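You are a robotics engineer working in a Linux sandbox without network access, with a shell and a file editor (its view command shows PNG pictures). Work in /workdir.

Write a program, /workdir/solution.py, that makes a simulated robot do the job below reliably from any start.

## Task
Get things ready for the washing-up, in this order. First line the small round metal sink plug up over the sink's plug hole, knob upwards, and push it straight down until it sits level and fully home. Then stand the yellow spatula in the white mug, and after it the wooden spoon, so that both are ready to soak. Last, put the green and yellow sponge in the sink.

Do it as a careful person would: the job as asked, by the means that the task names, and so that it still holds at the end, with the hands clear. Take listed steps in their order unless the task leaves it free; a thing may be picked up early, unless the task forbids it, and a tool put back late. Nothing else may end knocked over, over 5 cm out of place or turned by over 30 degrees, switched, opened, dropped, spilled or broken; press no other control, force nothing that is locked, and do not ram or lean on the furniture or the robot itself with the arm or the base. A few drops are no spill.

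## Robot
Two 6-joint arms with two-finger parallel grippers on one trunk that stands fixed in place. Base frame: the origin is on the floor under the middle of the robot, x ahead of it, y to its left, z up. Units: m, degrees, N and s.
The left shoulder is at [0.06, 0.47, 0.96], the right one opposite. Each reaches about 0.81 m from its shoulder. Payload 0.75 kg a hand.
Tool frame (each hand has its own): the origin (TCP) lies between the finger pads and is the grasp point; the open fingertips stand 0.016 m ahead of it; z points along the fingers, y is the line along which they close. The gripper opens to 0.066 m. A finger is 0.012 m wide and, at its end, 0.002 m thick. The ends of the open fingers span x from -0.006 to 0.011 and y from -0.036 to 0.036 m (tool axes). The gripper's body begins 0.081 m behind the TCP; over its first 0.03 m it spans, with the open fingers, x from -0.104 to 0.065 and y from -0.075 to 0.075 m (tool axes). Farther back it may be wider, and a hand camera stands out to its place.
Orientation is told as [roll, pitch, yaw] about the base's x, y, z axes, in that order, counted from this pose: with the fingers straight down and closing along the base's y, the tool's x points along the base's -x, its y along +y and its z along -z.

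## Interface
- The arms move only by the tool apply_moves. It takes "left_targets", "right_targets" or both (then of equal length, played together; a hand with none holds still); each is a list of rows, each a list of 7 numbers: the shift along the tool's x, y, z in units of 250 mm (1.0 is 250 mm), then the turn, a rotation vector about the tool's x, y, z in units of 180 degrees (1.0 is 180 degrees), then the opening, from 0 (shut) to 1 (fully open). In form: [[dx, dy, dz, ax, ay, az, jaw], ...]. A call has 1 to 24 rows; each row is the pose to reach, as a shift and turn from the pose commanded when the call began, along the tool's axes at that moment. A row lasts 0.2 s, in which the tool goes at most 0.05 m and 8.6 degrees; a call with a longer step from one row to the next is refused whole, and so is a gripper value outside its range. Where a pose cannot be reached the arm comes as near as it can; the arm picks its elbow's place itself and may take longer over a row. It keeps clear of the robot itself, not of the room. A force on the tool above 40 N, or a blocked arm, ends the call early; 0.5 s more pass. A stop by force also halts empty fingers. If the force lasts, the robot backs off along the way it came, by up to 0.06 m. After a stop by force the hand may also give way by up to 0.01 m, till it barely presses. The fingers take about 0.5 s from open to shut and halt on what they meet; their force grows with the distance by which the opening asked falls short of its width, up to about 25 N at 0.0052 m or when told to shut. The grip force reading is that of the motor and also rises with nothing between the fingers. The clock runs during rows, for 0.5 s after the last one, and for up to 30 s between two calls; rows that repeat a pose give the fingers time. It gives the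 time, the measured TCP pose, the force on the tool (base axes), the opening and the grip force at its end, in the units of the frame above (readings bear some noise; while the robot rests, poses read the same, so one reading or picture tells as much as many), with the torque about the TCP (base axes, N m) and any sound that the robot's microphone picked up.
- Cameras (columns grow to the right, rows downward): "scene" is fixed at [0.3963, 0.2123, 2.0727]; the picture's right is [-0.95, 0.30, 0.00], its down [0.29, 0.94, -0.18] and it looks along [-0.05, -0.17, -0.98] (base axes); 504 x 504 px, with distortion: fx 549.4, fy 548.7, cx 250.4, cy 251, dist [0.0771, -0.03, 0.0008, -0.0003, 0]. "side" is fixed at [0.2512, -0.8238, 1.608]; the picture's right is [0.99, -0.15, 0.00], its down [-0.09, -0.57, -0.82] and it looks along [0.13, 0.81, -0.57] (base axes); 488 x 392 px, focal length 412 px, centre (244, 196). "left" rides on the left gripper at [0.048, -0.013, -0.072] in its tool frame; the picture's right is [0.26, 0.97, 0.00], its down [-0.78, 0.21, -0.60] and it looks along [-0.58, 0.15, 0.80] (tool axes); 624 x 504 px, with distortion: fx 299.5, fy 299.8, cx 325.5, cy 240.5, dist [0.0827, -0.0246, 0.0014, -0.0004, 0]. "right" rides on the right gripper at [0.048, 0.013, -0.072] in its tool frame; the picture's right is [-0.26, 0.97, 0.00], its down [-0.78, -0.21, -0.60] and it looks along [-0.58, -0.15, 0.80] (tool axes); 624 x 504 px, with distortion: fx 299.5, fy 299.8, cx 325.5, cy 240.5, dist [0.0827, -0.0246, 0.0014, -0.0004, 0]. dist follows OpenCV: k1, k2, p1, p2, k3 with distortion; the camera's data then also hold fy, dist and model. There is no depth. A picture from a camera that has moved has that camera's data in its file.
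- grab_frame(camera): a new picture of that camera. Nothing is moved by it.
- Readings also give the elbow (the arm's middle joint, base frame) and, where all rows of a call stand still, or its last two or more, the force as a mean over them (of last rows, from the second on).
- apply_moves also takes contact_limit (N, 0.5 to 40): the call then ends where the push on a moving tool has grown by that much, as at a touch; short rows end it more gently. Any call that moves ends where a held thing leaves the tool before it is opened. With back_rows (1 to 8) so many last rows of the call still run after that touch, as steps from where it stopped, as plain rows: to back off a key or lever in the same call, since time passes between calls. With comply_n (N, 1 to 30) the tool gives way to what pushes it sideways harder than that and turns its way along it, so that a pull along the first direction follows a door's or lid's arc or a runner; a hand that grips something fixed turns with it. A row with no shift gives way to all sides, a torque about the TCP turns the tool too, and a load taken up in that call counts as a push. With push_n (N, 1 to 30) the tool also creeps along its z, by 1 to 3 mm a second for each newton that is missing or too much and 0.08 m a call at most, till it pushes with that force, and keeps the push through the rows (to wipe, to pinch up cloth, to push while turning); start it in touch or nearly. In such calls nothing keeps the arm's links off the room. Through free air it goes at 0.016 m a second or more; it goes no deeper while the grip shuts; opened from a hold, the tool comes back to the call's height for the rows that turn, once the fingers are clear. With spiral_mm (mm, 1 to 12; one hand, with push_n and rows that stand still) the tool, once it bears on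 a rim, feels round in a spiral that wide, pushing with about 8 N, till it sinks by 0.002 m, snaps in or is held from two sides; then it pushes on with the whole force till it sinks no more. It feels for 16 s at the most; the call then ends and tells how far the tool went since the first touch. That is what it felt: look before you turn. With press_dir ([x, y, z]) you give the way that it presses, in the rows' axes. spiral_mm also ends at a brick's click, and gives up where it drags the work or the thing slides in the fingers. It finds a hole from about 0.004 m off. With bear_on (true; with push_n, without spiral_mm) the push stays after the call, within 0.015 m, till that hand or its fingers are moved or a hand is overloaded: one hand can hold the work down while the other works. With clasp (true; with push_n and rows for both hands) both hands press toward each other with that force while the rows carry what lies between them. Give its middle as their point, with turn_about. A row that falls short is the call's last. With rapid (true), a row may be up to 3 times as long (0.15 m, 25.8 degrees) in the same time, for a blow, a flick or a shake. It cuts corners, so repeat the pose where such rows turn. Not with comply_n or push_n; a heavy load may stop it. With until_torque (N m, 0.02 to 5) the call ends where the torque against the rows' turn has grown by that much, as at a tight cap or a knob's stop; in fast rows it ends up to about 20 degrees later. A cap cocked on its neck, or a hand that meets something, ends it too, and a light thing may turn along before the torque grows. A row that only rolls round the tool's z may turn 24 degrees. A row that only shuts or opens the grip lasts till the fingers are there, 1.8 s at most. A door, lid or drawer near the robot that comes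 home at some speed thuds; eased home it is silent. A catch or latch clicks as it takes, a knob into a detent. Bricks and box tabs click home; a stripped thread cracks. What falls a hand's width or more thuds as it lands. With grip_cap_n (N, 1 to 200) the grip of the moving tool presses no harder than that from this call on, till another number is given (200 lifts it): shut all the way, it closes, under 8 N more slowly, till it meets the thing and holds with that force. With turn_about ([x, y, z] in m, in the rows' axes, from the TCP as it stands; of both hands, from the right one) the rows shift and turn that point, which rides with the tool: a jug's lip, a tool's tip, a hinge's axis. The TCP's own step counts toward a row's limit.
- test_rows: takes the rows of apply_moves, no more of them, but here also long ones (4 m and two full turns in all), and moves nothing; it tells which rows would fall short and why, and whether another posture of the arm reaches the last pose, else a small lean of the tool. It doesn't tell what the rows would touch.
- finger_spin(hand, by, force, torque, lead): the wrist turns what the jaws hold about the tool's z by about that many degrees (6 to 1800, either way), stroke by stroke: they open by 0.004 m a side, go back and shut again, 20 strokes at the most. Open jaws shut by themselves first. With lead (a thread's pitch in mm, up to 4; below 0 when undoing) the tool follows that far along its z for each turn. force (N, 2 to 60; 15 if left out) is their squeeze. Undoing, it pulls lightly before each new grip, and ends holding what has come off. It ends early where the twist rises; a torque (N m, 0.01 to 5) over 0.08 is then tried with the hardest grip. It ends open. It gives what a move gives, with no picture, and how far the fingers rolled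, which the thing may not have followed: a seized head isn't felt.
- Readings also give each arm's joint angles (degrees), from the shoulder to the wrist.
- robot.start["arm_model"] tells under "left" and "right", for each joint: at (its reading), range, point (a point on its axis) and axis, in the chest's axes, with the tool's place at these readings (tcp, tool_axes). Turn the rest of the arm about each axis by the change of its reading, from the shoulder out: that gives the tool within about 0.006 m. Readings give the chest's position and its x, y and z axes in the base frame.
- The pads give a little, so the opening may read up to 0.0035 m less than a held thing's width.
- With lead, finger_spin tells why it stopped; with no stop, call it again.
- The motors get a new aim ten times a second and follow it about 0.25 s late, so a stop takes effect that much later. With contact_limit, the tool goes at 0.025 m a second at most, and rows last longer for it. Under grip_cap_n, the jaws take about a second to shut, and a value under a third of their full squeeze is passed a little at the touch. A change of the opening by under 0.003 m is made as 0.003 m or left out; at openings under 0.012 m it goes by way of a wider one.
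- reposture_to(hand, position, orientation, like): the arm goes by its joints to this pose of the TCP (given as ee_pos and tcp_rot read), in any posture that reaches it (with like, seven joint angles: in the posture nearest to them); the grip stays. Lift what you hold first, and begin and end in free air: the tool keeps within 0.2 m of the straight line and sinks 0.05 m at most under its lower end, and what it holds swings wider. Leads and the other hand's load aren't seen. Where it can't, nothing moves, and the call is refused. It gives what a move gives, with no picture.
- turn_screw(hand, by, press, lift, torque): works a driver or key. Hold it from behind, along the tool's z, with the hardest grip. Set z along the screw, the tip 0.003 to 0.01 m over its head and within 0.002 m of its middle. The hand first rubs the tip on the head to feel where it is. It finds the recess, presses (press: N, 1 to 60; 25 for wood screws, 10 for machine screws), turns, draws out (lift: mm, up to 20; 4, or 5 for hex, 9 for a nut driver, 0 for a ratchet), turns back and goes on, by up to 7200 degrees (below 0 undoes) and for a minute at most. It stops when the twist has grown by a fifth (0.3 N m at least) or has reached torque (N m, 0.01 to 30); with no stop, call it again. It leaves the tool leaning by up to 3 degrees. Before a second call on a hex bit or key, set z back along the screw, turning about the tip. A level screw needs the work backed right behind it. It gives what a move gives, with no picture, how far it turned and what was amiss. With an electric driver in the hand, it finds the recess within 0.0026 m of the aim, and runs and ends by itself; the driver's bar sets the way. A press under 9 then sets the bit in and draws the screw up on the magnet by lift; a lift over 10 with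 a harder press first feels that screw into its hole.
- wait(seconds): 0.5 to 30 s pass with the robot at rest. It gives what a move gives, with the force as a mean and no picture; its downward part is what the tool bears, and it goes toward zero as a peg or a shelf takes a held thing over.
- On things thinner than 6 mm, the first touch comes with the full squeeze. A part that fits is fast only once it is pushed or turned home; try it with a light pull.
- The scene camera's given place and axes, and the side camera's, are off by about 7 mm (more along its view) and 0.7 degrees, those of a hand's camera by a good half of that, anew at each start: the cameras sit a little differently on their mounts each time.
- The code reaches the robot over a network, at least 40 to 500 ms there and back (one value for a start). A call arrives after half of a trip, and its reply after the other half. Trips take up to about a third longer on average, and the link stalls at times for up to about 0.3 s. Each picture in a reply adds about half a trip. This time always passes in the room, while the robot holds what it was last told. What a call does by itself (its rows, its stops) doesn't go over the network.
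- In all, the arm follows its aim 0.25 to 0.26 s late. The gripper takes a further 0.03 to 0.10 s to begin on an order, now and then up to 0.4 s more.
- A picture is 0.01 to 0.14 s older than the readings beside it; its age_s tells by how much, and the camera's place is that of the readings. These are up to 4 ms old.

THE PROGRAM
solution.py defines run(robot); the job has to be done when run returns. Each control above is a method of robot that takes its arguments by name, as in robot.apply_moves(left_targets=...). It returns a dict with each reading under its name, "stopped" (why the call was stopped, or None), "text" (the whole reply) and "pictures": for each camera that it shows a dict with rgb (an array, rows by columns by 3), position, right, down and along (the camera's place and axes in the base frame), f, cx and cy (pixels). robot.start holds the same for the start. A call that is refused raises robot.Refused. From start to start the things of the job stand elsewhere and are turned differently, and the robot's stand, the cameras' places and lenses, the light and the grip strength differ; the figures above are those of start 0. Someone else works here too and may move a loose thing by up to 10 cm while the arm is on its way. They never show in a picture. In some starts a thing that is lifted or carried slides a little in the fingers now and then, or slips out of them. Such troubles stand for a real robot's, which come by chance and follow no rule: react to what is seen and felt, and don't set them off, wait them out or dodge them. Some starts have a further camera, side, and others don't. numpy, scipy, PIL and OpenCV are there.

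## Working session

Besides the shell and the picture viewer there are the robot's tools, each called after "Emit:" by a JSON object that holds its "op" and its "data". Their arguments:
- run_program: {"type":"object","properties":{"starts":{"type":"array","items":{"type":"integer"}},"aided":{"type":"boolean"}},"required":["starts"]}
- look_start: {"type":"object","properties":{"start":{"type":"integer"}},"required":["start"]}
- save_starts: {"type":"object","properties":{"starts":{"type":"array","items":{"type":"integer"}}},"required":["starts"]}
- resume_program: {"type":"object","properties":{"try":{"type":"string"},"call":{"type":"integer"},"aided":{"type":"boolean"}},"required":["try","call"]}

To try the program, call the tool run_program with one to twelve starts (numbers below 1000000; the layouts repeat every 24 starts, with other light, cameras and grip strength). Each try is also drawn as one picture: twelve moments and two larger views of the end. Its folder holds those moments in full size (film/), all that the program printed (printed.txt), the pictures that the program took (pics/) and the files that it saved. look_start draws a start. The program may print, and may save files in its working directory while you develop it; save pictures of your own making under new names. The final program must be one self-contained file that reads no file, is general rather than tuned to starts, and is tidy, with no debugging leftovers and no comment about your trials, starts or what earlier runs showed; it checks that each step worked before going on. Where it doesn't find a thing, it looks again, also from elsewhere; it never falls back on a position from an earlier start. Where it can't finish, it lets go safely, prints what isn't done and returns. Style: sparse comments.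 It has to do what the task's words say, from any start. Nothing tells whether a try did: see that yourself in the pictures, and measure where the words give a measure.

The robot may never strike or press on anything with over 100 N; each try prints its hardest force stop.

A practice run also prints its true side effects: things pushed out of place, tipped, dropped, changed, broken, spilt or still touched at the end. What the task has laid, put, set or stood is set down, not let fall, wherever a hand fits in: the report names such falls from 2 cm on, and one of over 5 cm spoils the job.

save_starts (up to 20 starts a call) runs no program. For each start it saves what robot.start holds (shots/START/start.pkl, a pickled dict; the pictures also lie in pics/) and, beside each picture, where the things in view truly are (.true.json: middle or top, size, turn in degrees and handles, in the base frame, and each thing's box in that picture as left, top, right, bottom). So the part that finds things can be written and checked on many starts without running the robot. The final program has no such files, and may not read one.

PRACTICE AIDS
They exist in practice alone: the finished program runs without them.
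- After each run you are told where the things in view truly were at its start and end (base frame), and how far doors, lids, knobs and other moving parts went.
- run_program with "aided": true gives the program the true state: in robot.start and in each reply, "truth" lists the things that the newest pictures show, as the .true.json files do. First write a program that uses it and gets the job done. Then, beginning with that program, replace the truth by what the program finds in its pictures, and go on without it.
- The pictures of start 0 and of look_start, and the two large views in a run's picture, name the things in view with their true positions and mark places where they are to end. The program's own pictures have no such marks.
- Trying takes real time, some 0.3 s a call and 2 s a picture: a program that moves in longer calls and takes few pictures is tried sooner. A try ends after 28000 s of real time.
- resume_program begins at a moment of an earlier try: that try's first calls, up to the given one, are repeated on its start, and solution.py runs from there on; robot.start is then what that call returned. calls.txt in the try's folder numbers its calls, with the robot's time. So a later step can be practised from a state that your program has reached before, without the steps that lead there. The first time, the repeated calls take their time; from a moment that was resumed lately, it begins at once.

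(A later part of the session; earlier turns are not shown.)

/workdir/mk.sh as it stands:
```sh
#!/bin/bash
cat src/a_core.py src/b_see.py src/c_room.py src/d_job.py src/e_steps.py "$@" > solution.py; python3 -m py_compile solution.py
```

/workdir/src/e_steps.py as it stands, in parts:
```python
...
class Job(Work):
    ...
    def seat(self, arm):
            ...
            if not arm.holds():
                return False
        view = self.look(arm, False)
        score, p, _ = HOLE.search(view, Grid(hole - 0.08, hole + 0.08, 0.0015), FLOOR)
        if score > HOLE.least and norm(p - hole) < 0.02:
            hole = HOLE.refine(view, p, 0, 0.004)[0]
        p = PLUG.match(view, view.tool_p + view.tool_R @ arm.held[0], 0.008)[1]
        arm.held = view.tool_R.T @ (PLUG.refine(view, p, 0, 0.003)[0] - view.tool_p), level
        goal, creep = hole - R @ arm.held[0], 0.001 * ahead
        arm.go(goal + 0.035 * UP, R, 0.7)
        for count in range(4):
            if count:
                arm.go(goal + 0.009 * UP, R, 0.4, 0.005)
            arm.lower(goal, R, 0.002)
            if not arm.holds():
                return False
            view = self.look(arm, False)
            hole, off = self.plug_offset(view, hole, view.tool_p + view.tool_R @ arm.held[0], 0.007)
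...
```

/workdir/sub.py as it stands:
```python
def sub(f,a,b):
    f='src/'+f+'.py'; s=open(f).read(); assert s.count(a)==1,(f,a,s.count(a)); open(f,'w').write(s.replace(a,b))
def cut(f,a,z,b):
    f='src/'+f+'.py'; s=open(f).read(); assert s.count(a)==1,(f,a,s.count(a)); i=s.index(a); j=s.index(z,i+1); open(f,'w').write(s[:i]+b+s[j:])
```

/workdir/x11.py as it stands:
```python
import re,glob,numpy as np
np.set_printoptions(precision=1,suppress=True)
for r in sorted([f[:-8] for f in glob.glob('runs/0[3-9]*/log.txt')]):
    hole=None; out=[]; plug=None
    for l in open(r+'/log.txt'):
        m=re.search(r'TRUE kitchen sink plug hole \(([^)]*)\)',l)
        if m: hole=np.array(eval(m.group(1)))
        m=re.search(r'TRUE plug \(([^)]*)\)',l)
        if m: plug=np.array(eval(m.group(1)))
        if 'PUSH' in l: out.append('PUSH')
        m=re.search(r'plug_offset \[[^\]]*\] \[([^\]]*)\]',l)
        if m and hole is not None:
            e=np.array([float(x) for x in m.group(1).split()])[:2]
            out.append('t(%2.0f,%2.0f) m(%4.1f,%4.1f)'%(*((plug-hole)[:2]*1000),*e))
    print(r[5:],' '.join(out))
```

Emit:
{"op": "run_program", "data": {"starts": [48,49,50,51,52,53,54,55,56,57,58,59], "aided": true}}

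```text
start 48: the program ran to its end; ended at 310 s after 164 calls; force stops 0; side effects: none; picture: runs/036_start48/film.png
truly, at the start (base frame, m): plug middle [0.339, -0.052, 0.925], turned 3.0 degrees; kitchen sink plug hole top [0.623, -0.21, 0.74], turned -90.0 degrees; spatula middle [0.4, 0.268, 0.913], turned -90.0 degrees; mug middle [0.5, 0.264, 0.957], turned 60.0 degrees; wooden spoon middle [0.33, 0.15, 0.918], turned -90.0 degrees; sponge middle [0.318, -0.344, 0.927]; sink bowl inside top [0.593, -0.21, 0.74], turned -90.0 degrees; kettle lid middle [0.671, 0.265, 1.125], turned to -0.0 degrees (shut 0.0, open 82.0); kettle switch middle [0.573, 0.213, 0.948], turned to 0.0 degrees (shut 0.0, open 14.0); milk pan middle [0.414, -0.832, 1.007], turned 160.0 degrees
truly, at the end (base frame, m): plug middle [0.622, -0.209, 0.753], turned -28.0 degrees; kitchen sink plug hole top [0.623, -0.21, 0.74], turned -90.0 degrees; spatula middle [0.526, 0.246, 1.012], turned -3.0 degrees; mug middle [0.5, 0.263, 0.957], turned 60.0 degrees; wooden spoon middle [0.445, 0.251, 1.062], turned -6.0 degrees; sponge middle [0.506, -0.146, 0.756]; sink bowl inside top [0.593, -0.21, 0.74], turned -90.0 degrees; milk pan middle [0.414, -0.832, 1.007], turned 160.0 degrees
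truly, parts that move: kettle lid turns from 0 (shut) to 82 (open) degrees: -0 at the start, -0 to -0 on the way, -0 at the end; kettle switch turns from 0 (shut) to 14 (open) degrees: 0 at the start, 0 to 0 on the way, 0 at the end; top kitchen unit drawer slides from 0 (shut) to 475 (open) mm: 0 at the start, 0 to 0 on the way, 0 at the end; tap spout turns from 0 (shut) to 60 (open) degrees: 0 at the start, 0 to 0 on the way, 0 at the end; tap lever turns from 0 (shut) to 40 (open) degrees: 0 at the start, 0 to 0 on the way, 0 at the end; second kitchen unit drawer slides from 0 (shut) to 475 (open) mm: 0 at the start, 0 to 0 on the way, 0 at the end; kitchen unit sink cupboard door turns from 0 (shut) to 94 (open) degrees: 0 at the start, 0 to 0 on the way, 0 at the end; wall cupboard light button slides from 0 (shut) to 2 (open) mm: -0 at the start, -0 to -0 on the way, -0 at the end
All done.

start 49: the program ran to its end; ended at 291 s after 163 calls; force stops 0; side effects: none; picture: runs/036_start49/film.png
truly, at the start (base frame, m): plug middle [0.366, -0.044, 0.923], turned -104.0 degrees; kitchen sink plug hole top [0.673, -0.16, 0.74], turned -90.0 degrees; spatula middle [0.486, 0.394, 0.913], turned -180.0 degrees; mug middle [0.52, 0.189, 0.957], turned 123.0 degrees; wooden spoon middle [0.361, 0.181, 0.918], turned 90.0 degrees; sponge middle [0.366, -0.314, 0.926]; sink bowl inside top [0.643, -0.16, 0.74], turned -90.0 degrees; milk pan middle [0.464, -0.782, 1.007], turned 160.0 degrees
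truly, at the end (base frame, m): plug middle [0.674, -0.161, 0.753], turned -132.0 degrees; kitchen sink plug hole top [0.673, -0.16, 0.74], turned -90.0 degrees; spatula middle [0.564, 0.168, 1.014], turned -9.0 degrees; mug middle [0.52, 0.189, 0.957], turned 123.0 degrees; wooden spoon middle [0.482, 0.182, 1.06], turned -14.0 degrees; sponge middle [0.594, -0.07, 0.756]; sink bowl inside top [0.643, -0.16, 0.74], turned -90.0 degrees; milk pan middle [0.464, -0.782, 1.007], turned 160.0 degrees
truly, parts that move: kettle switch turns from 0 (shut) to 14 (open) degrees: 0 at the start, 0 to 0 on the way, 0 at the end; top kitchen unit drawer slides from 0 (shut) to 475 (open) mm: 0 at the start, 0 to 0 on the way, 0 at the end; tap spout turns from 0 (shut) to 60 (open) degrees: 0 at the start, 0 to 0 on the way, 0 at the end; tap lever turns from 0 (shut) to 40 (open) degrees: 0 at the start, 0 to 0 on the way, 0 at the end; second kitchen unit drawer slides from 0 (shut) to 475 (open) mm: 0 at the start, 0 to 0 on the way, 0 at the end; kitchen unit sink cupboard door turns from 0 (shut) to 94 (open) degrees: 0 at the start, 0 to 0 on the way, 0 at the end; kettle lid turns from 0 (shut) to 82 (open) degrees: -0 at the start, -0 to -0 on the way, -0 at the end
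All done.

start 50: the program ran to its end; ended at 326 s after 193 calls; force stops 0; side effects: none; picture: runs/036_start50/film.png
truly, at the start (base frame, m): plug middle [0.323, -0.105, 0.923], turned 161.0 degrees; kitchen sink plug hole top [0.623, -0.21, 0.74], turned -90.0 degrees; spatula middle [0.418, 0.352, 0.913], turned -173.0 degrees; mug middle [0.496, 0.236, 0.957], turned -102.0 degrees; wooden spoon middle [0.33, 0.15, 0.918], turned -90.0 degrees; sponge middle [0.324, -0.269, 0.926]; sink bowl inside top [0.593, -0.21, 0.74], turned -90.0 degrees; kettle switch middle [0.573, 0.213, 0.948], turned to 0.0 degrees (shut 0.0, open 14.0); kettle lid middle [0.671, 0.265, 1.125], turned to -0.0 degrees (shut 0.0, open 82.0); milk pan middle [0.414, -0.832, 1.007], turned 160.0 degrees
truly, at the end (base frame, m): plug middle [0.623, -0.209, 0.753], turned 132.0 degrees; kitchen sink plug hole top [0.623, -0.21, 0.74], turned -90.0 degrees; spatula middle [0.534, 0.263, 1.013], turned 13.0 degrees; mug middle [0.496, 0.237, 0.957], turned -102.0 degrees; wooden spoon middle [0.453, 0.244, 1.06], turned 13.0 degrees; sponge middle [0.502, -0.168, 0.756]; sink bowl inside top [0.593, -0.21, 0.74], turned -90.0 degrees; milk pan middle [0.414, -0.832, 1.007], turned 160.0 degrees
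truly, parts that move: kettle switch turns from 0 (shut) to 14 (open) degrees: 0 at the start, 0 to 0 on the way, 0 at the end; kettle lid turns from 0 (shut) to 82 (open) degrees: -0 at the start, -0 to -0 on the way, -0 at the end; top kitchen unit drawer slides from 0 (shut) to 475 (open) mm: 0 at the start, 0 to 0 on the way, 0 at the end; tap spout turns from 0 (shut) to 60 (open) degrees: 0 at the start, 0 to 0 on the way, 0 at the end; tap lever turns from 0 (shut) to 40 (open) degrees: 0 at the start, 0 to 0 on the way, 0 at the end; second kitchen unit drawer slides from 0 (shut) to 475 (open) mm: 0 at the start, 0 to 0 on the way, 0 at the end; kitchen unit sink cupboard door turns from 0 (shut) to 94 (open) degrees: 0 at the start, 0 to 0 on the way, 0 at the end; wall cupboard light button slides from 0 (shut) to 2 (open) mm: -0 at the start, -0 to -0 on the way, -0 at the end
All done.

start 51: the program ran to its end; ended at 272 s after 165 calls; force stops 0; side effects: none; picture: runs/036_start51/film.png
truly, at the start (base frame, m): plug middle [0.261, -0.051, 0.923], turned -79.0 degrees; kitchen sink plug hole top [0.573, -0.211, 0.74], turned -90.0 degrees; spatula middle [0.351, 0.293, 0.913], turned 95.0 degrees; mug middle [0.45, 0.208, 0.957], turned 90.0 degrees; wooden spoon middle [0.261, 0.155, 0.918], turned 91.0 degrees; sponge middle [0.263, -0.38, 0.926]; sink bowl inside top [0.543, -0.211, 0.74], turned -90.0 degrees; kettle lid middle [0.621, 0.264, 1.125], turned to -0.0 degrees (shut 0.0, open 82.0); kettle switch middle [0.523, 0.212, 0.948], turned to 0.0 degrees (shut 0.0, open 14.0); kettle middle [0.62, 0.236, 1.024], turned -90.0 degrees
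truly, at the end (base frame, m): plug middle [0.574, -0.211, 0.753], turned -116.0 degrees; kitchen sink plug hole top [0.573, -0.211, 0.74], turned -90.0 degrees; spatula middle [0.484, 0.183, 1.013], turned -11.0 degrees; mug middle [0.45, 0.208, 0.957], turned 90.0 degrees; wooden spoon middle [0.404, 0.199, 1.061], turned -15.0 degrees; sponge middle [0.467, -0.142, 0.756]; sink bowl inside top [0.543, -0.211, 0.74], turned -90.0 degrees; milk pan middle [0.364, -0.832, 1.007], turned 160.0 degrees; kettle switch middle [0.523, 0.212, 0.948], turned to 0.0 degrees (shut 0.0, open 14.0); kettle lid middle [0.621, 0.264, 1.125], turned to -0.0 degrees (shut 0.0, open 82.0)
truly, parts that move: kettle lid turns from 0 (shut) to 82 (open) degrees: -0 at the start, -0 to -0 on the way, -0 at the end; kettle switch turns from 0 (shut) to 14 (open) degrees: 0 at the start, 0 to 0 on the way, 0 at the end; top kitchen unit drawer slides from 0 (shut) to 475 (open) mm: 0 at the start, 0 to 0 on the way, 0 at the end; tap spout turns from 0 (shut) to 60 (open) degrees: 0 at the start, 0 to 0 on the way, 0 at the end; tap lever turns from 0 (shut) to 40 (open) degrees: 0 at the start, 0 to 0 on the way, 0 at the end; second kitchen unit drawer slides from 0 (shut) to 475 (open) mm: 0 at the start, 0 to 0 on the way, 0 at the end; kitchen unit sink cupboard door turns from 0 (shut) to 94 (open) degrees: 0 at the start, 0 to 0 on the way, 0 at the end
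All done.

start 52: the program ran to its end; ended at 333 s after 182 calls; force stops 0; side effects: none; picture: runs/036_start52/film.png
truly, at the start (base frame, m): plug middle [0.312, -0.074, 0.923], turned -29.0 degrees; kitchen sink plug hole top [0.623, -0.211, 0.74], turned -90.0 degrees; spatula middle [0.433, 0.269, 0.913], turned -64.0 degrees; mug middle [0.461, 0.054, 0.957], turned -145.0 degrees; wooden spoon middle [0.33, 0.15, 0.918], turned -90.0 degrees; sponge middle [0.336, -0.297, 0.927]; sink bowl inside top [0.593, -0.211, 0.74], turned -90.0 degrees; kettle lid middle [0.671, 0.264, 1.125], turned to -0.0 degrees (shut 0.0, open 82.0); kettle switch middle [0.573, 0.212, 0.948], turned to 0.0 degrees (shut 0.0, open 14.0); tap spout middle [0.75, -0.211, 1.182], turned to 0.0 degrees (shut 0.0, open 60.0)
truly, at the end (base frame, m): plug middle [0.62, -0.211, 0.753], turned -61.0 degrees; kitchen sink plug hole top [0.623, -0.211, 0.74], turned -90.0 degrees; spatula middle [0.507, 0.048, 1.01], turned -28.0 degrees; mug middle [0.461, 0.054, 0.957], turned -145.0 degrees; wooden spoon middle [0.44, 0.076, 1.065], turned -14.0 degrees; sponge middle [0.519, -0.142, 0.756]; sink bowl inside top [0.593, -0.211, 0.74], turned -90.0 degrees; milk pan middle [0.414, -0.832, 1.007], turned 160.0 degrees
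truly, parts that move: kettle lid turns from 0 (shut) to 82 (open) degrees: -0 at the start, -0 to -0 on the way, -0 at the end; kettle switch turns from 0 (shut) to 14 (open) degrees: 0 at the start, 0 to 0 on the way, 0 at the end; tap spout turns from 0 (shut) to 60 (open) degrees: 0 at the start, 0 to 0 on the way, 0 at the end; top kitchen unit drawer slides from 0 (shut) to 475 (open) mm: 0 at the start, 0 to 0 on the way, 0 at the end; tap lever turns from 0 (shut) to 40 (open) degrees: 0 at the start, 0 to 0 on the way, 0 at the end; second kitchen unit drawer slides from 0 (shut) to 475 (open) mm: 0 at the start, 0 to 0 on the way, 0 at the end; kitchen unit sink cupboard door turns from 0 (shut) to 94 (open) degrees: 0 at the start, 0 to 0 on the way, 0 at the end
All done.

start 53: the program ran to its end; ended at 332 s after 189 calls; force stops 0; side effects: none; picture: runs/036_start53/film.png
truly, at the start (base frame, m): plug middle [0.379, -0.117, 0.923], turned 116.0 degrees; kitchen sink plug hole top [0.673, -0.261, 0.74], turned -90.0 degrees; spatula middle [0.45, 0.217, 0.913], turned -90.0 degrees; mug middle [0.559, 0.163, 0.957], turned -105.0 degrees; wooden spoon middle [0.356, 0.115, 0.918], turned -89.0 degrees; sponge middle [0.365, -0.292, 0.926]; sink bowl inside top [0.643, -0.261, 0.74], turned -90.0 degrees
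truly, at the end (base frame, m): plug middle [0.674, -0.262, 0.753], turned 92.0 degrees; kitchen sink plug hole top [0.673, -0.261, 0.74], turned -90.0 degrees; spatula middle [0.554, 0.184, 1.013], turned 163.0 degrees; mug middle [0.559, 0.163, 0.957], turned -105.0 degrees; wooden spoon middle [0.508, 0.184, 1.046], turned -3.0 degrees; sponge middle [0.567, -0.194, 0.756]; sink bowl inside top [0.643, -0.261, 0.74], turned -90.0 degrees
truly, parts that move: kettle switch turns from 0 (shut) to 14 (open) degrees: 0 at the start, 0 to 0 on the way, 0 at the end; top kitchen unit drawer slides from 0 (shut) to 475 (open) mm: 0 at the start, 0 to 0 on the way, 0 at the end; kettle lid turns from 0 (shut) to 82 (open) degrees: -0 at the start, -0 to -0 on the way, -0 at the end; tap spout turns from 0 (shut) to 60 (open) degrees: 0 at the start, 0 to 0 on the way, 0 at the end; tap lever turns from 0 (shut) to 40 (open) degrees: 0 at the start, 0 to 0 on the way, 0 at the end; second kitchen unit drawer slides from 0 (shut) to 475 (open) mm: 0 at the start, 0 to 0 on the way, 0 at the end; kitchen unit sink cupboard door turns from 0 (shut) to 94 (open) degrees: 0 at the start, 0 to 0 on the way, 0 at the end; third kitchen unit drawer slides from 0 (shut) to 475 (open) mm: 0 at the start, 0 to 0 on the way, 0 at the end
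All done.

start 54: the program ran to its end; ended at 359 s after 225 calls; force stops 0; side effects: none; picture: runs/036_start54/film.png
truly, at the start (base frame, m): plug middle [0.321, -0.132, 0.923], turned -112.0 degrees; kitchen sink plug hole top [0.623, -0.26, 0.74], turned -90.0 degrees; spatula middle [0.382, 0.299, 0.913], turned -9.0 degrees; mug middle [0.477, 0.099, 0.957], turned 87.0 degrees; wooden spoon middle [0.366, 0.083, 0.918], turned -81.0 degrees; sponge middle [0.323, -0.26, 0.926]; sink bowl inside top [0.593, -0.26, 0.74], turned -90.0 degrees
truly, at the end (base frame, m): plug middle [0.62, -0.259, 0.753], turned -143.0 degrees; kitchen sink plug hole top [0.623, -0.26, 0.74], turned -90.0 degrees; spatula middle [0.508, 0.066, 1.012], turned -25.0 degrees; mug middle [0.477, 0.099, 0.957], turned 87.0 degrees; wooden spoon middle [0.431, 0.096, 1.061], turned -20.0 degrees; sponge middle [0.52, -0.192, 0.756]; sink bowl inside top [0.593, -0.26, 0.74], turned -90.0 degrees
truly, parts that move: kettle switch turns from 0 (shut) to 14 (open) degrees: 0 at the start, 0 to 0 on the way, 0 at the end; top kitchen unit drawer slides from 0 (shut) to 475 (open) mm: 0 at the start, 0 to 0 on the way, 0 at the end; kettle lid turns from 0 (shut) to 82 (open) degrees: -0 at the start, -0 to -0 on the way, -0 at the end; tap spout turns from 0 (shut) to 60 (open) degrees: 0 at the start, 0 to 0 on the way, 0 at the end; tap lever turns from 0 (shut) to 40 (open) degrees: 0 at the start, 0 to 0 on the way, 0 at the end; second kitchen unit drawer slides from 0 (shut) to 475 (open) mm: 0 at the start, 0 to 0 on the way, 0 at the end; kitchen unit sink cupboard door turns from 0 (shut) to 94 (open) degrees: 0 at the start, 0 to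 0 on the way, 0 at the end
All done.

start 55: the program ran to its end; ended at 359 s after 201 calls; force stops 0; side effects: none; picture: runs/036_start55/film.png
truly, at the start (base frame, m): plug middle [0.284, -0.058, 0.923], turned -133.0 degrees; kitchen sink plug hole top [0.573, -0.21, 0.74], turned -90.0 degrees; spatula middle [0.352, 0.223, 0.913], turned -81.0 degrees; mug middle [0.46, 0.241, 0.957], turned -81.0 degrees; wooden spoon middle [0.259, 0.208, 0.918], turned -89.0 degrees; sponge middle [0.271, -0.322, 0.926]; sink bowl inside top [0.543, -0.21, 0.74], turned -90.0 degrees; kettle switch middle [0.523, 0.213, 0.948], turned to 0.0 degrees (shut 0.0, open 14.0); kettle lid middle [0.621, 0.265, 1.125], turned to -0.0 degrees (shut 0.0, open 82.0); kettle middle [0.62, 0.237, 1.024], turned -90.0 degrees; milk pan middle [0.364, -0.832, 1.007], turned 160.0 degrees
truly, at the end (base frame, m): plug middle [0.573, -0.212, 0.753], turned -168.0 degrees; kitchen sink plug hole top [0.573, -0.21, 0.74], turned -90.0 degrees; spatula middle [0.491, 0.256, 1.01], turned -4.0 degrees; mug middle [0.46, 0.241, 0.957], turned -81.0 degrees; wooden spoon middle [0.418, 0.261, 1.064], turned -2.0 degrees; sponge middle [0.469, -0.143, 0.756]; sink bowl inside top [0.543, -0.21, 0.74], turned -90.0 degrees; milk pan middle [0.364, -0.832, 1.007], turned 160.0 degrees; kettle switch middle [0.523, 0.213, 0.948], turned to 0.0 degrees (shut 0.0, open 14.0); kettle lid middle [0.621, 0.265, 1.125], turned to -0.0 degrees (shut 0.0, open 82.0)
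truly, parts that move: kettle switch turns from 0 (shut) to 14 (open) degrees: 0 at the start, 0 to 0 on the way, 0 at the end; kettle lid turns from 0 (shut) to 82 (open) degrees: -0 at the start, -0 to -0 on the way, -0 at the end; top kitchen unit drawer slides from 0 (shut) to 475 (open) mm: 0 at the start, 0 to 0 on the way, 0 at the end; tap spout turns from 0 (shut) to 60 (open) degrees: 0 at the start, 0 to 0 on the way, 0 at the end; tap lever turns from 0 (shut) to 40 (open) degrees: 0 at the start, 0 to 0 on the way, 0 at the end; second kitchen unit drawer slides from 0 (shut) to 475 (open) mm: 0 at the start, 0 to 0 on the way, 0 at the end; kitchen unit sink cupboard door turns from 0 (shut) to 94 (open) degrees: 0 at the start, 0 to 0 on the way, 0 at the end
All done.

start 56: the program ran to its end; ended at 279 s after 164 calls; force stops 0; side effects: none; picture: runs/036_start56/film.png
truly, at the start (base frame, m): plug middle [0.321, -0.181, 0.923], turned -91.0 degrees; kitchen sink plug hole top [0.623, -0.261, 0.74], turned -90.0 degrees; spatula middle [0.4, 0.217, 0.913], turned -90.0 degrees; mug middle [0.485, 0.136, 0.957], turned -102.0 degrees; wooden spoon middle [0.33, 0.1, 0.918], turned -90.0 degrees; sponge middle [0.317, -0.344, 0.926]; sink bowl inside top [0.593, -0.261, 0.74], turned -90.0 degrees
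truly, at the end (base frame, m): plug middle [0.623, -0.261, 0.753], turned -120.0 degrees; kitchen sink plug hole top [0.623, -0.261, 0.74], turned -90.0 degrees; spatula middle [0.56, 0.218, 1.011], turned -10.0 degrees; mug middle [0.522, 0.206, 0.957], turned -102.0 degrees; wooden spoon middle [0.486, 0.226, 1.064], turned -2.0 degrees; sponge middle [0.516, -0.194, 0.756]; sink bowl inside top [0.593, -0.261, 0.74], turned -90.0 degrees; milk pan middle [0.414, -0.882, 1.007], turned 160.0 degrees
truly, parts that move: kettle switch turns from 0 (shut) to 14 (open) degrees: 0 at the start, 0 to 0 on the way, 0 at the end; top kitchen unit drawer slides from 0 (shut) to 475 (open) mm: 0 at the start, 0 to 0 on the way, 0 at the end; kettle lid turns from 0 (shut) to 82 (open) degrees: -0 at the start, -0 to -0 on the way, -0 at the end; tap spout turns from 0 (shut) to 60 (open) degrees: 0 at the start, 0 to 0 on the way, 0 at the end; tap lever turns from 0 (shut) to 40 (open) degrees: 0 at the start, 0 to 0 on the way, 0 at the end; second kitchen unit drawer slides from 0 (shut) to 475 (open) mm: 0 at the start, 0 to 0 on the way, 0 at the end; kitchen unit sink cupboard door turns from 0 (shut) to 94 (open) degrees: 0 at the start, 0 to 0 on the way, 0 at the end
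All done.

start 57: the program ran to its end; ended at 272 s after 175 calls; force stops 0; side effects: none; picture: runs/036_start57/film.png
truly, at the start (base frame, m): plug middle [0.383, -0.074, 0.923], turned 55.0 degrees; kitchen sink plug hole top [0.673, -0.211, 0.74], turned -90.0 degrees; spatula middle [0.457, 0.241, 0.913], turned 94.0 degrees; mug middle [0.557, 0.066, 0.957], turned -106.0 degrees; wooden spoon middle [0.365, 0.151, 0.918], turned 93.0 degrees; sponge middle [0.368, -0.332, 0.926]; sink bowl inside top [0.643, -0.211, 0.74], turned -90.0 degrees
truly, at the end (base frame, m): plug middle [0.674, -0.21, 0.753], turned 27.0 degrees; kitchen sink plug hole top [0.673, -0.211, 0.74], turned -90.0 degrees; spatula middle [0.596, 0.074, 1.011], turned -16.0 degrees; mug middle [0.557, 0.066, 0.957], turned -106.0 degrees; wooden spoon middle [0.52, 0.096, 1.063], turned -18.0 degrees; sponge middle [0.552, -0.172, 0.756]; sink bowl inside top [0.643, -0.211, 0.74], turned -90.0 degrees; milk pan middle [0.464, -0.832, 1.007], turned 160.0 degrees
truly, parts that move: kettle switch turns from 0 (shut) to 14 (open) degrees: 0 at the start, 0 to 0 on the way, 0 at the end; top kitchen unit drawer slides from 0 (shut) to 475 (open) mm: 0 at the start, 0 to 0 on the way, 0 at the end; tap spout turns from 0 (shut) to 60 (open) degrees: 0 at the start, 0 to 0 on the way, 0 at the end; tap lever turns from 0 (shut) to 40 (open) degrees: 0 at the start, 0 to 0 on the way, 0 at the end; second kitchen unit drawer slides from 0 (shut) to 475 (open) mm: 0 at the start, 0 to 0 on the way, 0 at the end; kitchen unit sink cupboard door turns from 0 (shut) to 94 (open) degrees: 0 at the start, 0 to 0 on the way, 0 at the end; kettle lid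 turns from 0 (shut) to 82 (open) degrees: -0 at the start, -0 to -0 on the way, -0 at the end
All done.

start 58: the program ran to its end; ended at 318 s after 196 calls; force stops 0; side effects: none; picture: runs/036_start58/film.png
truly, at the start (base frame, m): plug middle [0.375, -0.14, 0.923], turned -100.0 degrees; kitchen sink plug hole top [0.673, -0.211, 0.74], turned -90.0 degrees; spatula middle [0.464, 0.34, 0.913], turned -13.0 degrees; mug middle [0.558, 0.2, 0.957], turned -98.0 degrees; wooden spoon middle [0.358, 0.122, 0.918], turned -91.0 degrees; sponge middle [0.371, -0.271, 0.927]; sink bowl inside top [0.643, -0.211, 0.74], turned -90.0 degrees; kettle switch middle [0.623, 0.212, 0.948], turned to 0.0 degrees (shut 0.0, open 14.0)
truly, at the end (base frame, m): plug middle [0.672, -0.212, 0.753], turned -120.0 degrees; kitchen sink plug hole top [0.673, -0.211, 0.74], turned -90.0 degrees; spatula middle [0.596, 0.214, 1.011], turned -7.0 degrees; mug middle [0.558, 0.2, 0.957], turned -98.0 degrees; wooden spoon middle [0.519, 0.222, 1.064], turned -5.0 degrees; sponge middle [0.573, -0.143, 0.756]; sink bowl inside top [0.643, -0.211, 0.74], turned -90.0 degrees; milk pan middle [0.464, -0.832, 1.007], turned 160.0 degrees
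truly, parts that move: kettle switch turns from 0 (shut) to 14 (open) degrees: 0 at the start, 0 to 0 on the way, 0 at the end; top kitchen unit drawer slides from 0 (shut) to 475 (open) mm: 0 at the start, 0 to 0 on the way, 0 at the end; tap spout turns from 0 (shut) to 60 (open) degrees: 0 at the start, 0 to 0 on the way, 0 at the end; tap lever turns from 0 (shut) to 40 (open) degrees: 0 at the start, 0 to 0 on the way, 0 at the end; second kitchen unit drawer slides from 0 (shut) to 475 (open) mm: 0 at the start, 0 to 0 on the way, 0 at the end; kitchen unit sink cupboard door turns from 0 (shut) to 94 (open) degrees: 0 at the start, 0 to 0 on the way, 0 at the end; kettle lid turns from 0 (shut) to 82 (open) degrees: -0 at the start, -0 to -0 on the way, -0 at the end; wall cupboard light button slides from 0 (shut) to 2 (open) mm: -0 at the start, -0 to -0 on the way, -0 at the end
All done.

start 59: the program ran to its end; ended at 291 s after 175 calls; force stops 0; side effects: none; picture: runs/036_start59/film.png
truly, at the start (base frame, m): plug middle [0.323, -0.125, 0.923], turned 68.0 degrees; kitchen sink plug hole top [0.623, -0.261, 0.74], turned -90.0 degrees; spatula middle [0.4, 0.217, 0.913], turned -90.0 degrees; mug middle [0.503, 0.061, 0.957], turned -92.0 degrees; wooden spoon middle [0.33, 0.1, 0.918], turned -90.0 degrees; sponge middle [0.325, -0.276, 0.926]; sink bowl inside top [0.593, -0.261, 0.74], turned -90.0 degrees
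truly, at the end (base frame, m): plug middle [0.621, -0.261, 0.753], turned 35.0 degrees; kitchen sink plug hole top [0.623, -0.261, 0.74], turned -90.0 degrees; spatula middle [0.535, 0.065, 1.01], turned -25.0 degrees; mug middle [0.503, 0.061, 0.957], turned -92.0 degrees; wooden spoon middle [0.466, 0.091, 1.064], turned -15.0 degrees; sponge middle [0.518, -0.197, 0.756]; sink bowl inside top [0.593, -0.261, 0.74], turned -90.0 degrees
truly, parts that move: kettle switch turns from 0 (shut) to 14 (open) degrees: 0 at the start, 0 to 0 on the way, 0 at the end; top kitchen unit drawer slides from 0 (shut) to 475 (open) mm: 0 at the start, 0 to 0 on the way, 0 at the end; kettle lid turns from 0 (shut) to 82 (open) degrees: -0 at the start, -0 to -0 on the way, -0 at the end; tap spout turns from 0 (shut) to 60 (open) degrees: 0 at the start, 0 to 0 on the way, 0 at the end; tap lever turns from 0 (shut) to 40 (open) degrees: 0 at the start, 0 to 0 on the way, 0 at the end; second kitchen unit drawer slides from 0 (shut) to 475 (open) mm: 0 at the start, 0 to 0 on the way, 0 at the end; kitchen unit sink cupboard door turns from 0 (shut) to 94 (open) degrees: 0 at the start, 0 to 0 on the way, 0 at the end
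All done.
```

```bash
cd /workdir && python3 x11.py | grep -E "^036" | cut -c1-200; for s in 48 49 50 51 52 53 54 55 56 57 58 59; do echo "== $s $(grep -c 'pick => FAILED' runs/036_start$s/log.txt) $(grep cpu runs/036_start$s/log.txt)"; grep -E "STOP|(insert|stands|seat) => FAILED|\| " runs/036_start$s/log.txt | cut -c1-110 | head; done; grep -E "TRUE (mug|spatula|wooden)|in_mug|insert|  pick" runs/036_start53/log.txt | cut -c1-120; echo; grep -E "TRUE (mug)|insert|  pick" runs/036_start56/log.txt
```

```text
036_start48 t(-2, 1) m(-1.4, 1.1) PUSH t(-1, 1) m(-2.9, 1.2)
036_start49 t(-1,-2) m(-2.5,-0.5) PUSH t( 1,-1) m(-1.6,-1.4)
036_start50 t(-2, 0) m(-2.0, 1.5) PUSH t( 0, 1) m( 0.3, 2.2)
036_start51 t(-2, 0) m(-3.6,-0.5) t( 0,-1) m(-0.9,-1.0) PUSH t( 1, 0) m( 0.1,-0.6)
036_start52 t(-2, 0) m(-0.8, 0.2) PUSH t(-3, 0) m(-3.6,-1.4)
036_start53 t( 0,-1) m(-2.7,-1.6) PUSH t( 1,-1) m(-0.7,-2.2)
036_start54 t(-2,-1) m(-1.8,-0.3) PUSH t(-3,-2) m(-2.6,-3.0) t(-2, 2) m(-0.7, 2.4) t(-2,-1) m( 3.0,-0.6) t(-3,-1) m(-2.5, 0.3) PUSH t(-3,-1) m(-5.0,-1.5) t( 0, 1) m( 2.1, 0.3) t(-3, 1) m(-2.1, 1.0) PU
036_start55 t(-4,-1) m(-5.2, 0.1) t(-2, 0) m(-3.3, 0.2) PUSH t(-2, 0) m(-3.6, 2.0) t(-2,-2) m(-3.5,-1.2) t(-1,-2) m(-2.1,-1.9) PUSH t( 0,-2) m(-1.7,-0.5)
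036_start56 t(-2, 0) m(-1.4,-0.0) PUSH t( 0, 0) m(-0.5,-1.7)
036_start57 t(-3, 1) m(-5.3, 0.7) t( 0, 0) m( 0.5, 0.2) PUSH t( 1, 1) m(-1.2,-0.4)
036_start58 t(-2, 3) m(-1.7, 3.0) t(-2, 0) m(-3.9,-0.3) t(-1,-1) m(-0.0,-1.8) PUSH t(-1,-1) m(-1.3,-2.7)
036_start59 t(-2,-3) m(-0.1,-3.4) t(-2,-1) m(-0.2,-1.5) PUSH t(-2, 0) m(-1.2, 0.3)
== 48 0 cpu 31.668410517
== 49 0 cpu 34.794625222
== 50 0 cpu 34.8171205
      | stopped in row 6 (left hand): the held thing left the tool; the commanded pose is now the measured one
  STOP left 198.7 stopped in row 6 (left hand): the held thing left the tool; the commanded pose is now the me
   insert => FAILED
   stands => FAILED
== 51 0 cpu 33.864491887
== 52 0 cpu 35.375934956
== 53 1 cpu 33.246931854
      | stopped in row 6 (right hand): the held thing left the tool; the commanded pose is now the measured on
  STOP right 58.6 stopped in row 6 (right hand): the held thing left the tool; the commanded pose is now the m
== 54 0 cpu 32.716528614000005
== 55 0 cpu 33.673339094999996
== 56 0 cpu 33.31769128
== 57 0 cpu 34.038055738000004
== 58 0 cpu 31.428826413
      | stopped in row 4 (right hand): the held thing left the tool; the commanded pose is now the measured on
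  STOP right 58.5 stopped in row 4 (right hand): the held thing left the tool; the commanded pose is now the m
   seat => FAILED
== 59 0 cpu 35.058092285
      TRUE spatula (0.45, 0.217, 0.913) -90.0 0
      TRUE mug (0.559, 0.163, 0.957) -105.0 0
      TRUE wooden spoon (0.356, 0.115, 0.918) -89.0 0
   pick => FAILED
   pick => True
   pick => True
      TRUE spatula (0.463, 0.219, 0.957) -104.0 1
      TRUE spatula (0.576, 0.177, 1.143) -174.0 92
      TRUE spatula (0.575, 0.178, 1.144) -177.0 92
      TRUE spatula (0.574, 0.18, 1.134) 38.0 90
      TRUE spatula (0.574, 0.182, 1.071) -30.0 89
      TRUE spatula (0.591, 0.18, 1.019) -6.0 81
   insert => True
      TRUE spatula (0.593, 0.181, 1.003) 0.0 56
   in_mug spatula 1.00 tip [-32.  -8.  11.] lean 35 toward 4
   pick => True
      TRUE wooden spoon (0.358, 0.116, 0.96) -89.0 2
      TRUE wooden spoon (0.553, 0.181, 1.194) -68.0 91
      TRUE wooden spoon (0.555, 0.185, 1.187) 49.0 90
      TRUE wooden spoon (0.555, 0.183, 1.121) 4.0 90
      TRUE spatula (0.598, 0.175, 1.012) -8.0 66
      TRUE wooden spoon (0.531, 0.185, 1.064) -1.0 100
   insert => True
      TRUE spatula (0.554, 0.184, 1.013) 163.0 111
      TRUE wooden spoon (0.508, 0.184, 1.046) -3.0 122
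   in_mug spoon 0.96 tip [20.  8. 11.] lean 31 toward 180
   pick => True

      TRUE mug (0.485, 0.136, 0.957) -102.0 0
   pick => True
      TRUE mug (0.522, 0.206, 0.957) -102.0 0
   pick => True
   insert => True
   pick => True
   insert => True
   pick => True
```

View /workdir/runs/036_start53/film.png

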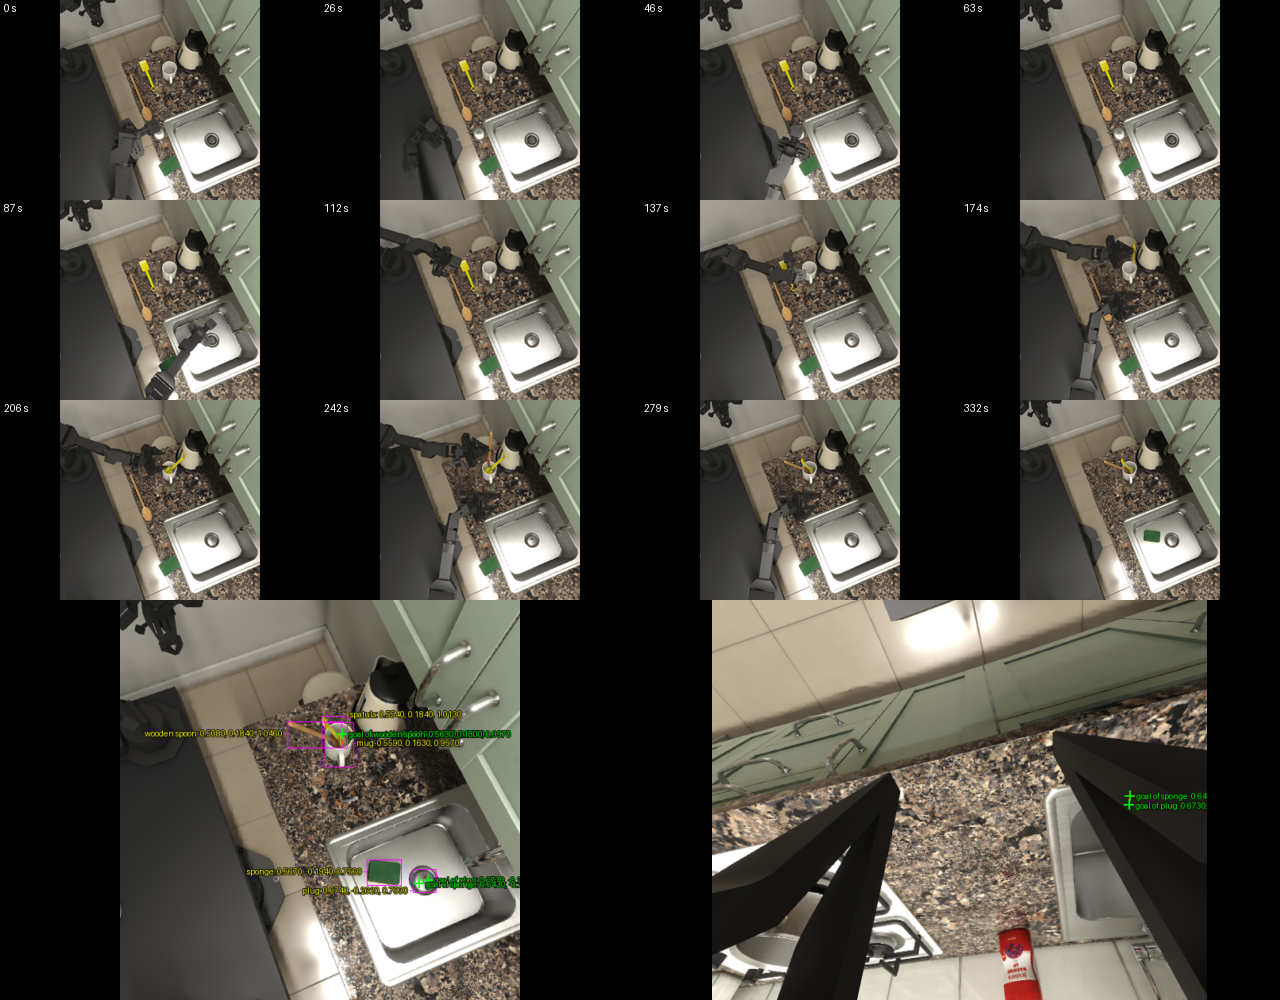

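```bash
cd /workdir && python3 - <<'EOF'
from sub import *
sub('e_steps',"""        goal, creep = hole - R @ arm.held[0], 0.001 * ahead
""","""        goal, creep = hole - R @ arm.held[0] + 0.0005 * ahead, 0.001 * ahead
""")
EOF
./mk.sh src/dev.py
```

```text
(no output)
```

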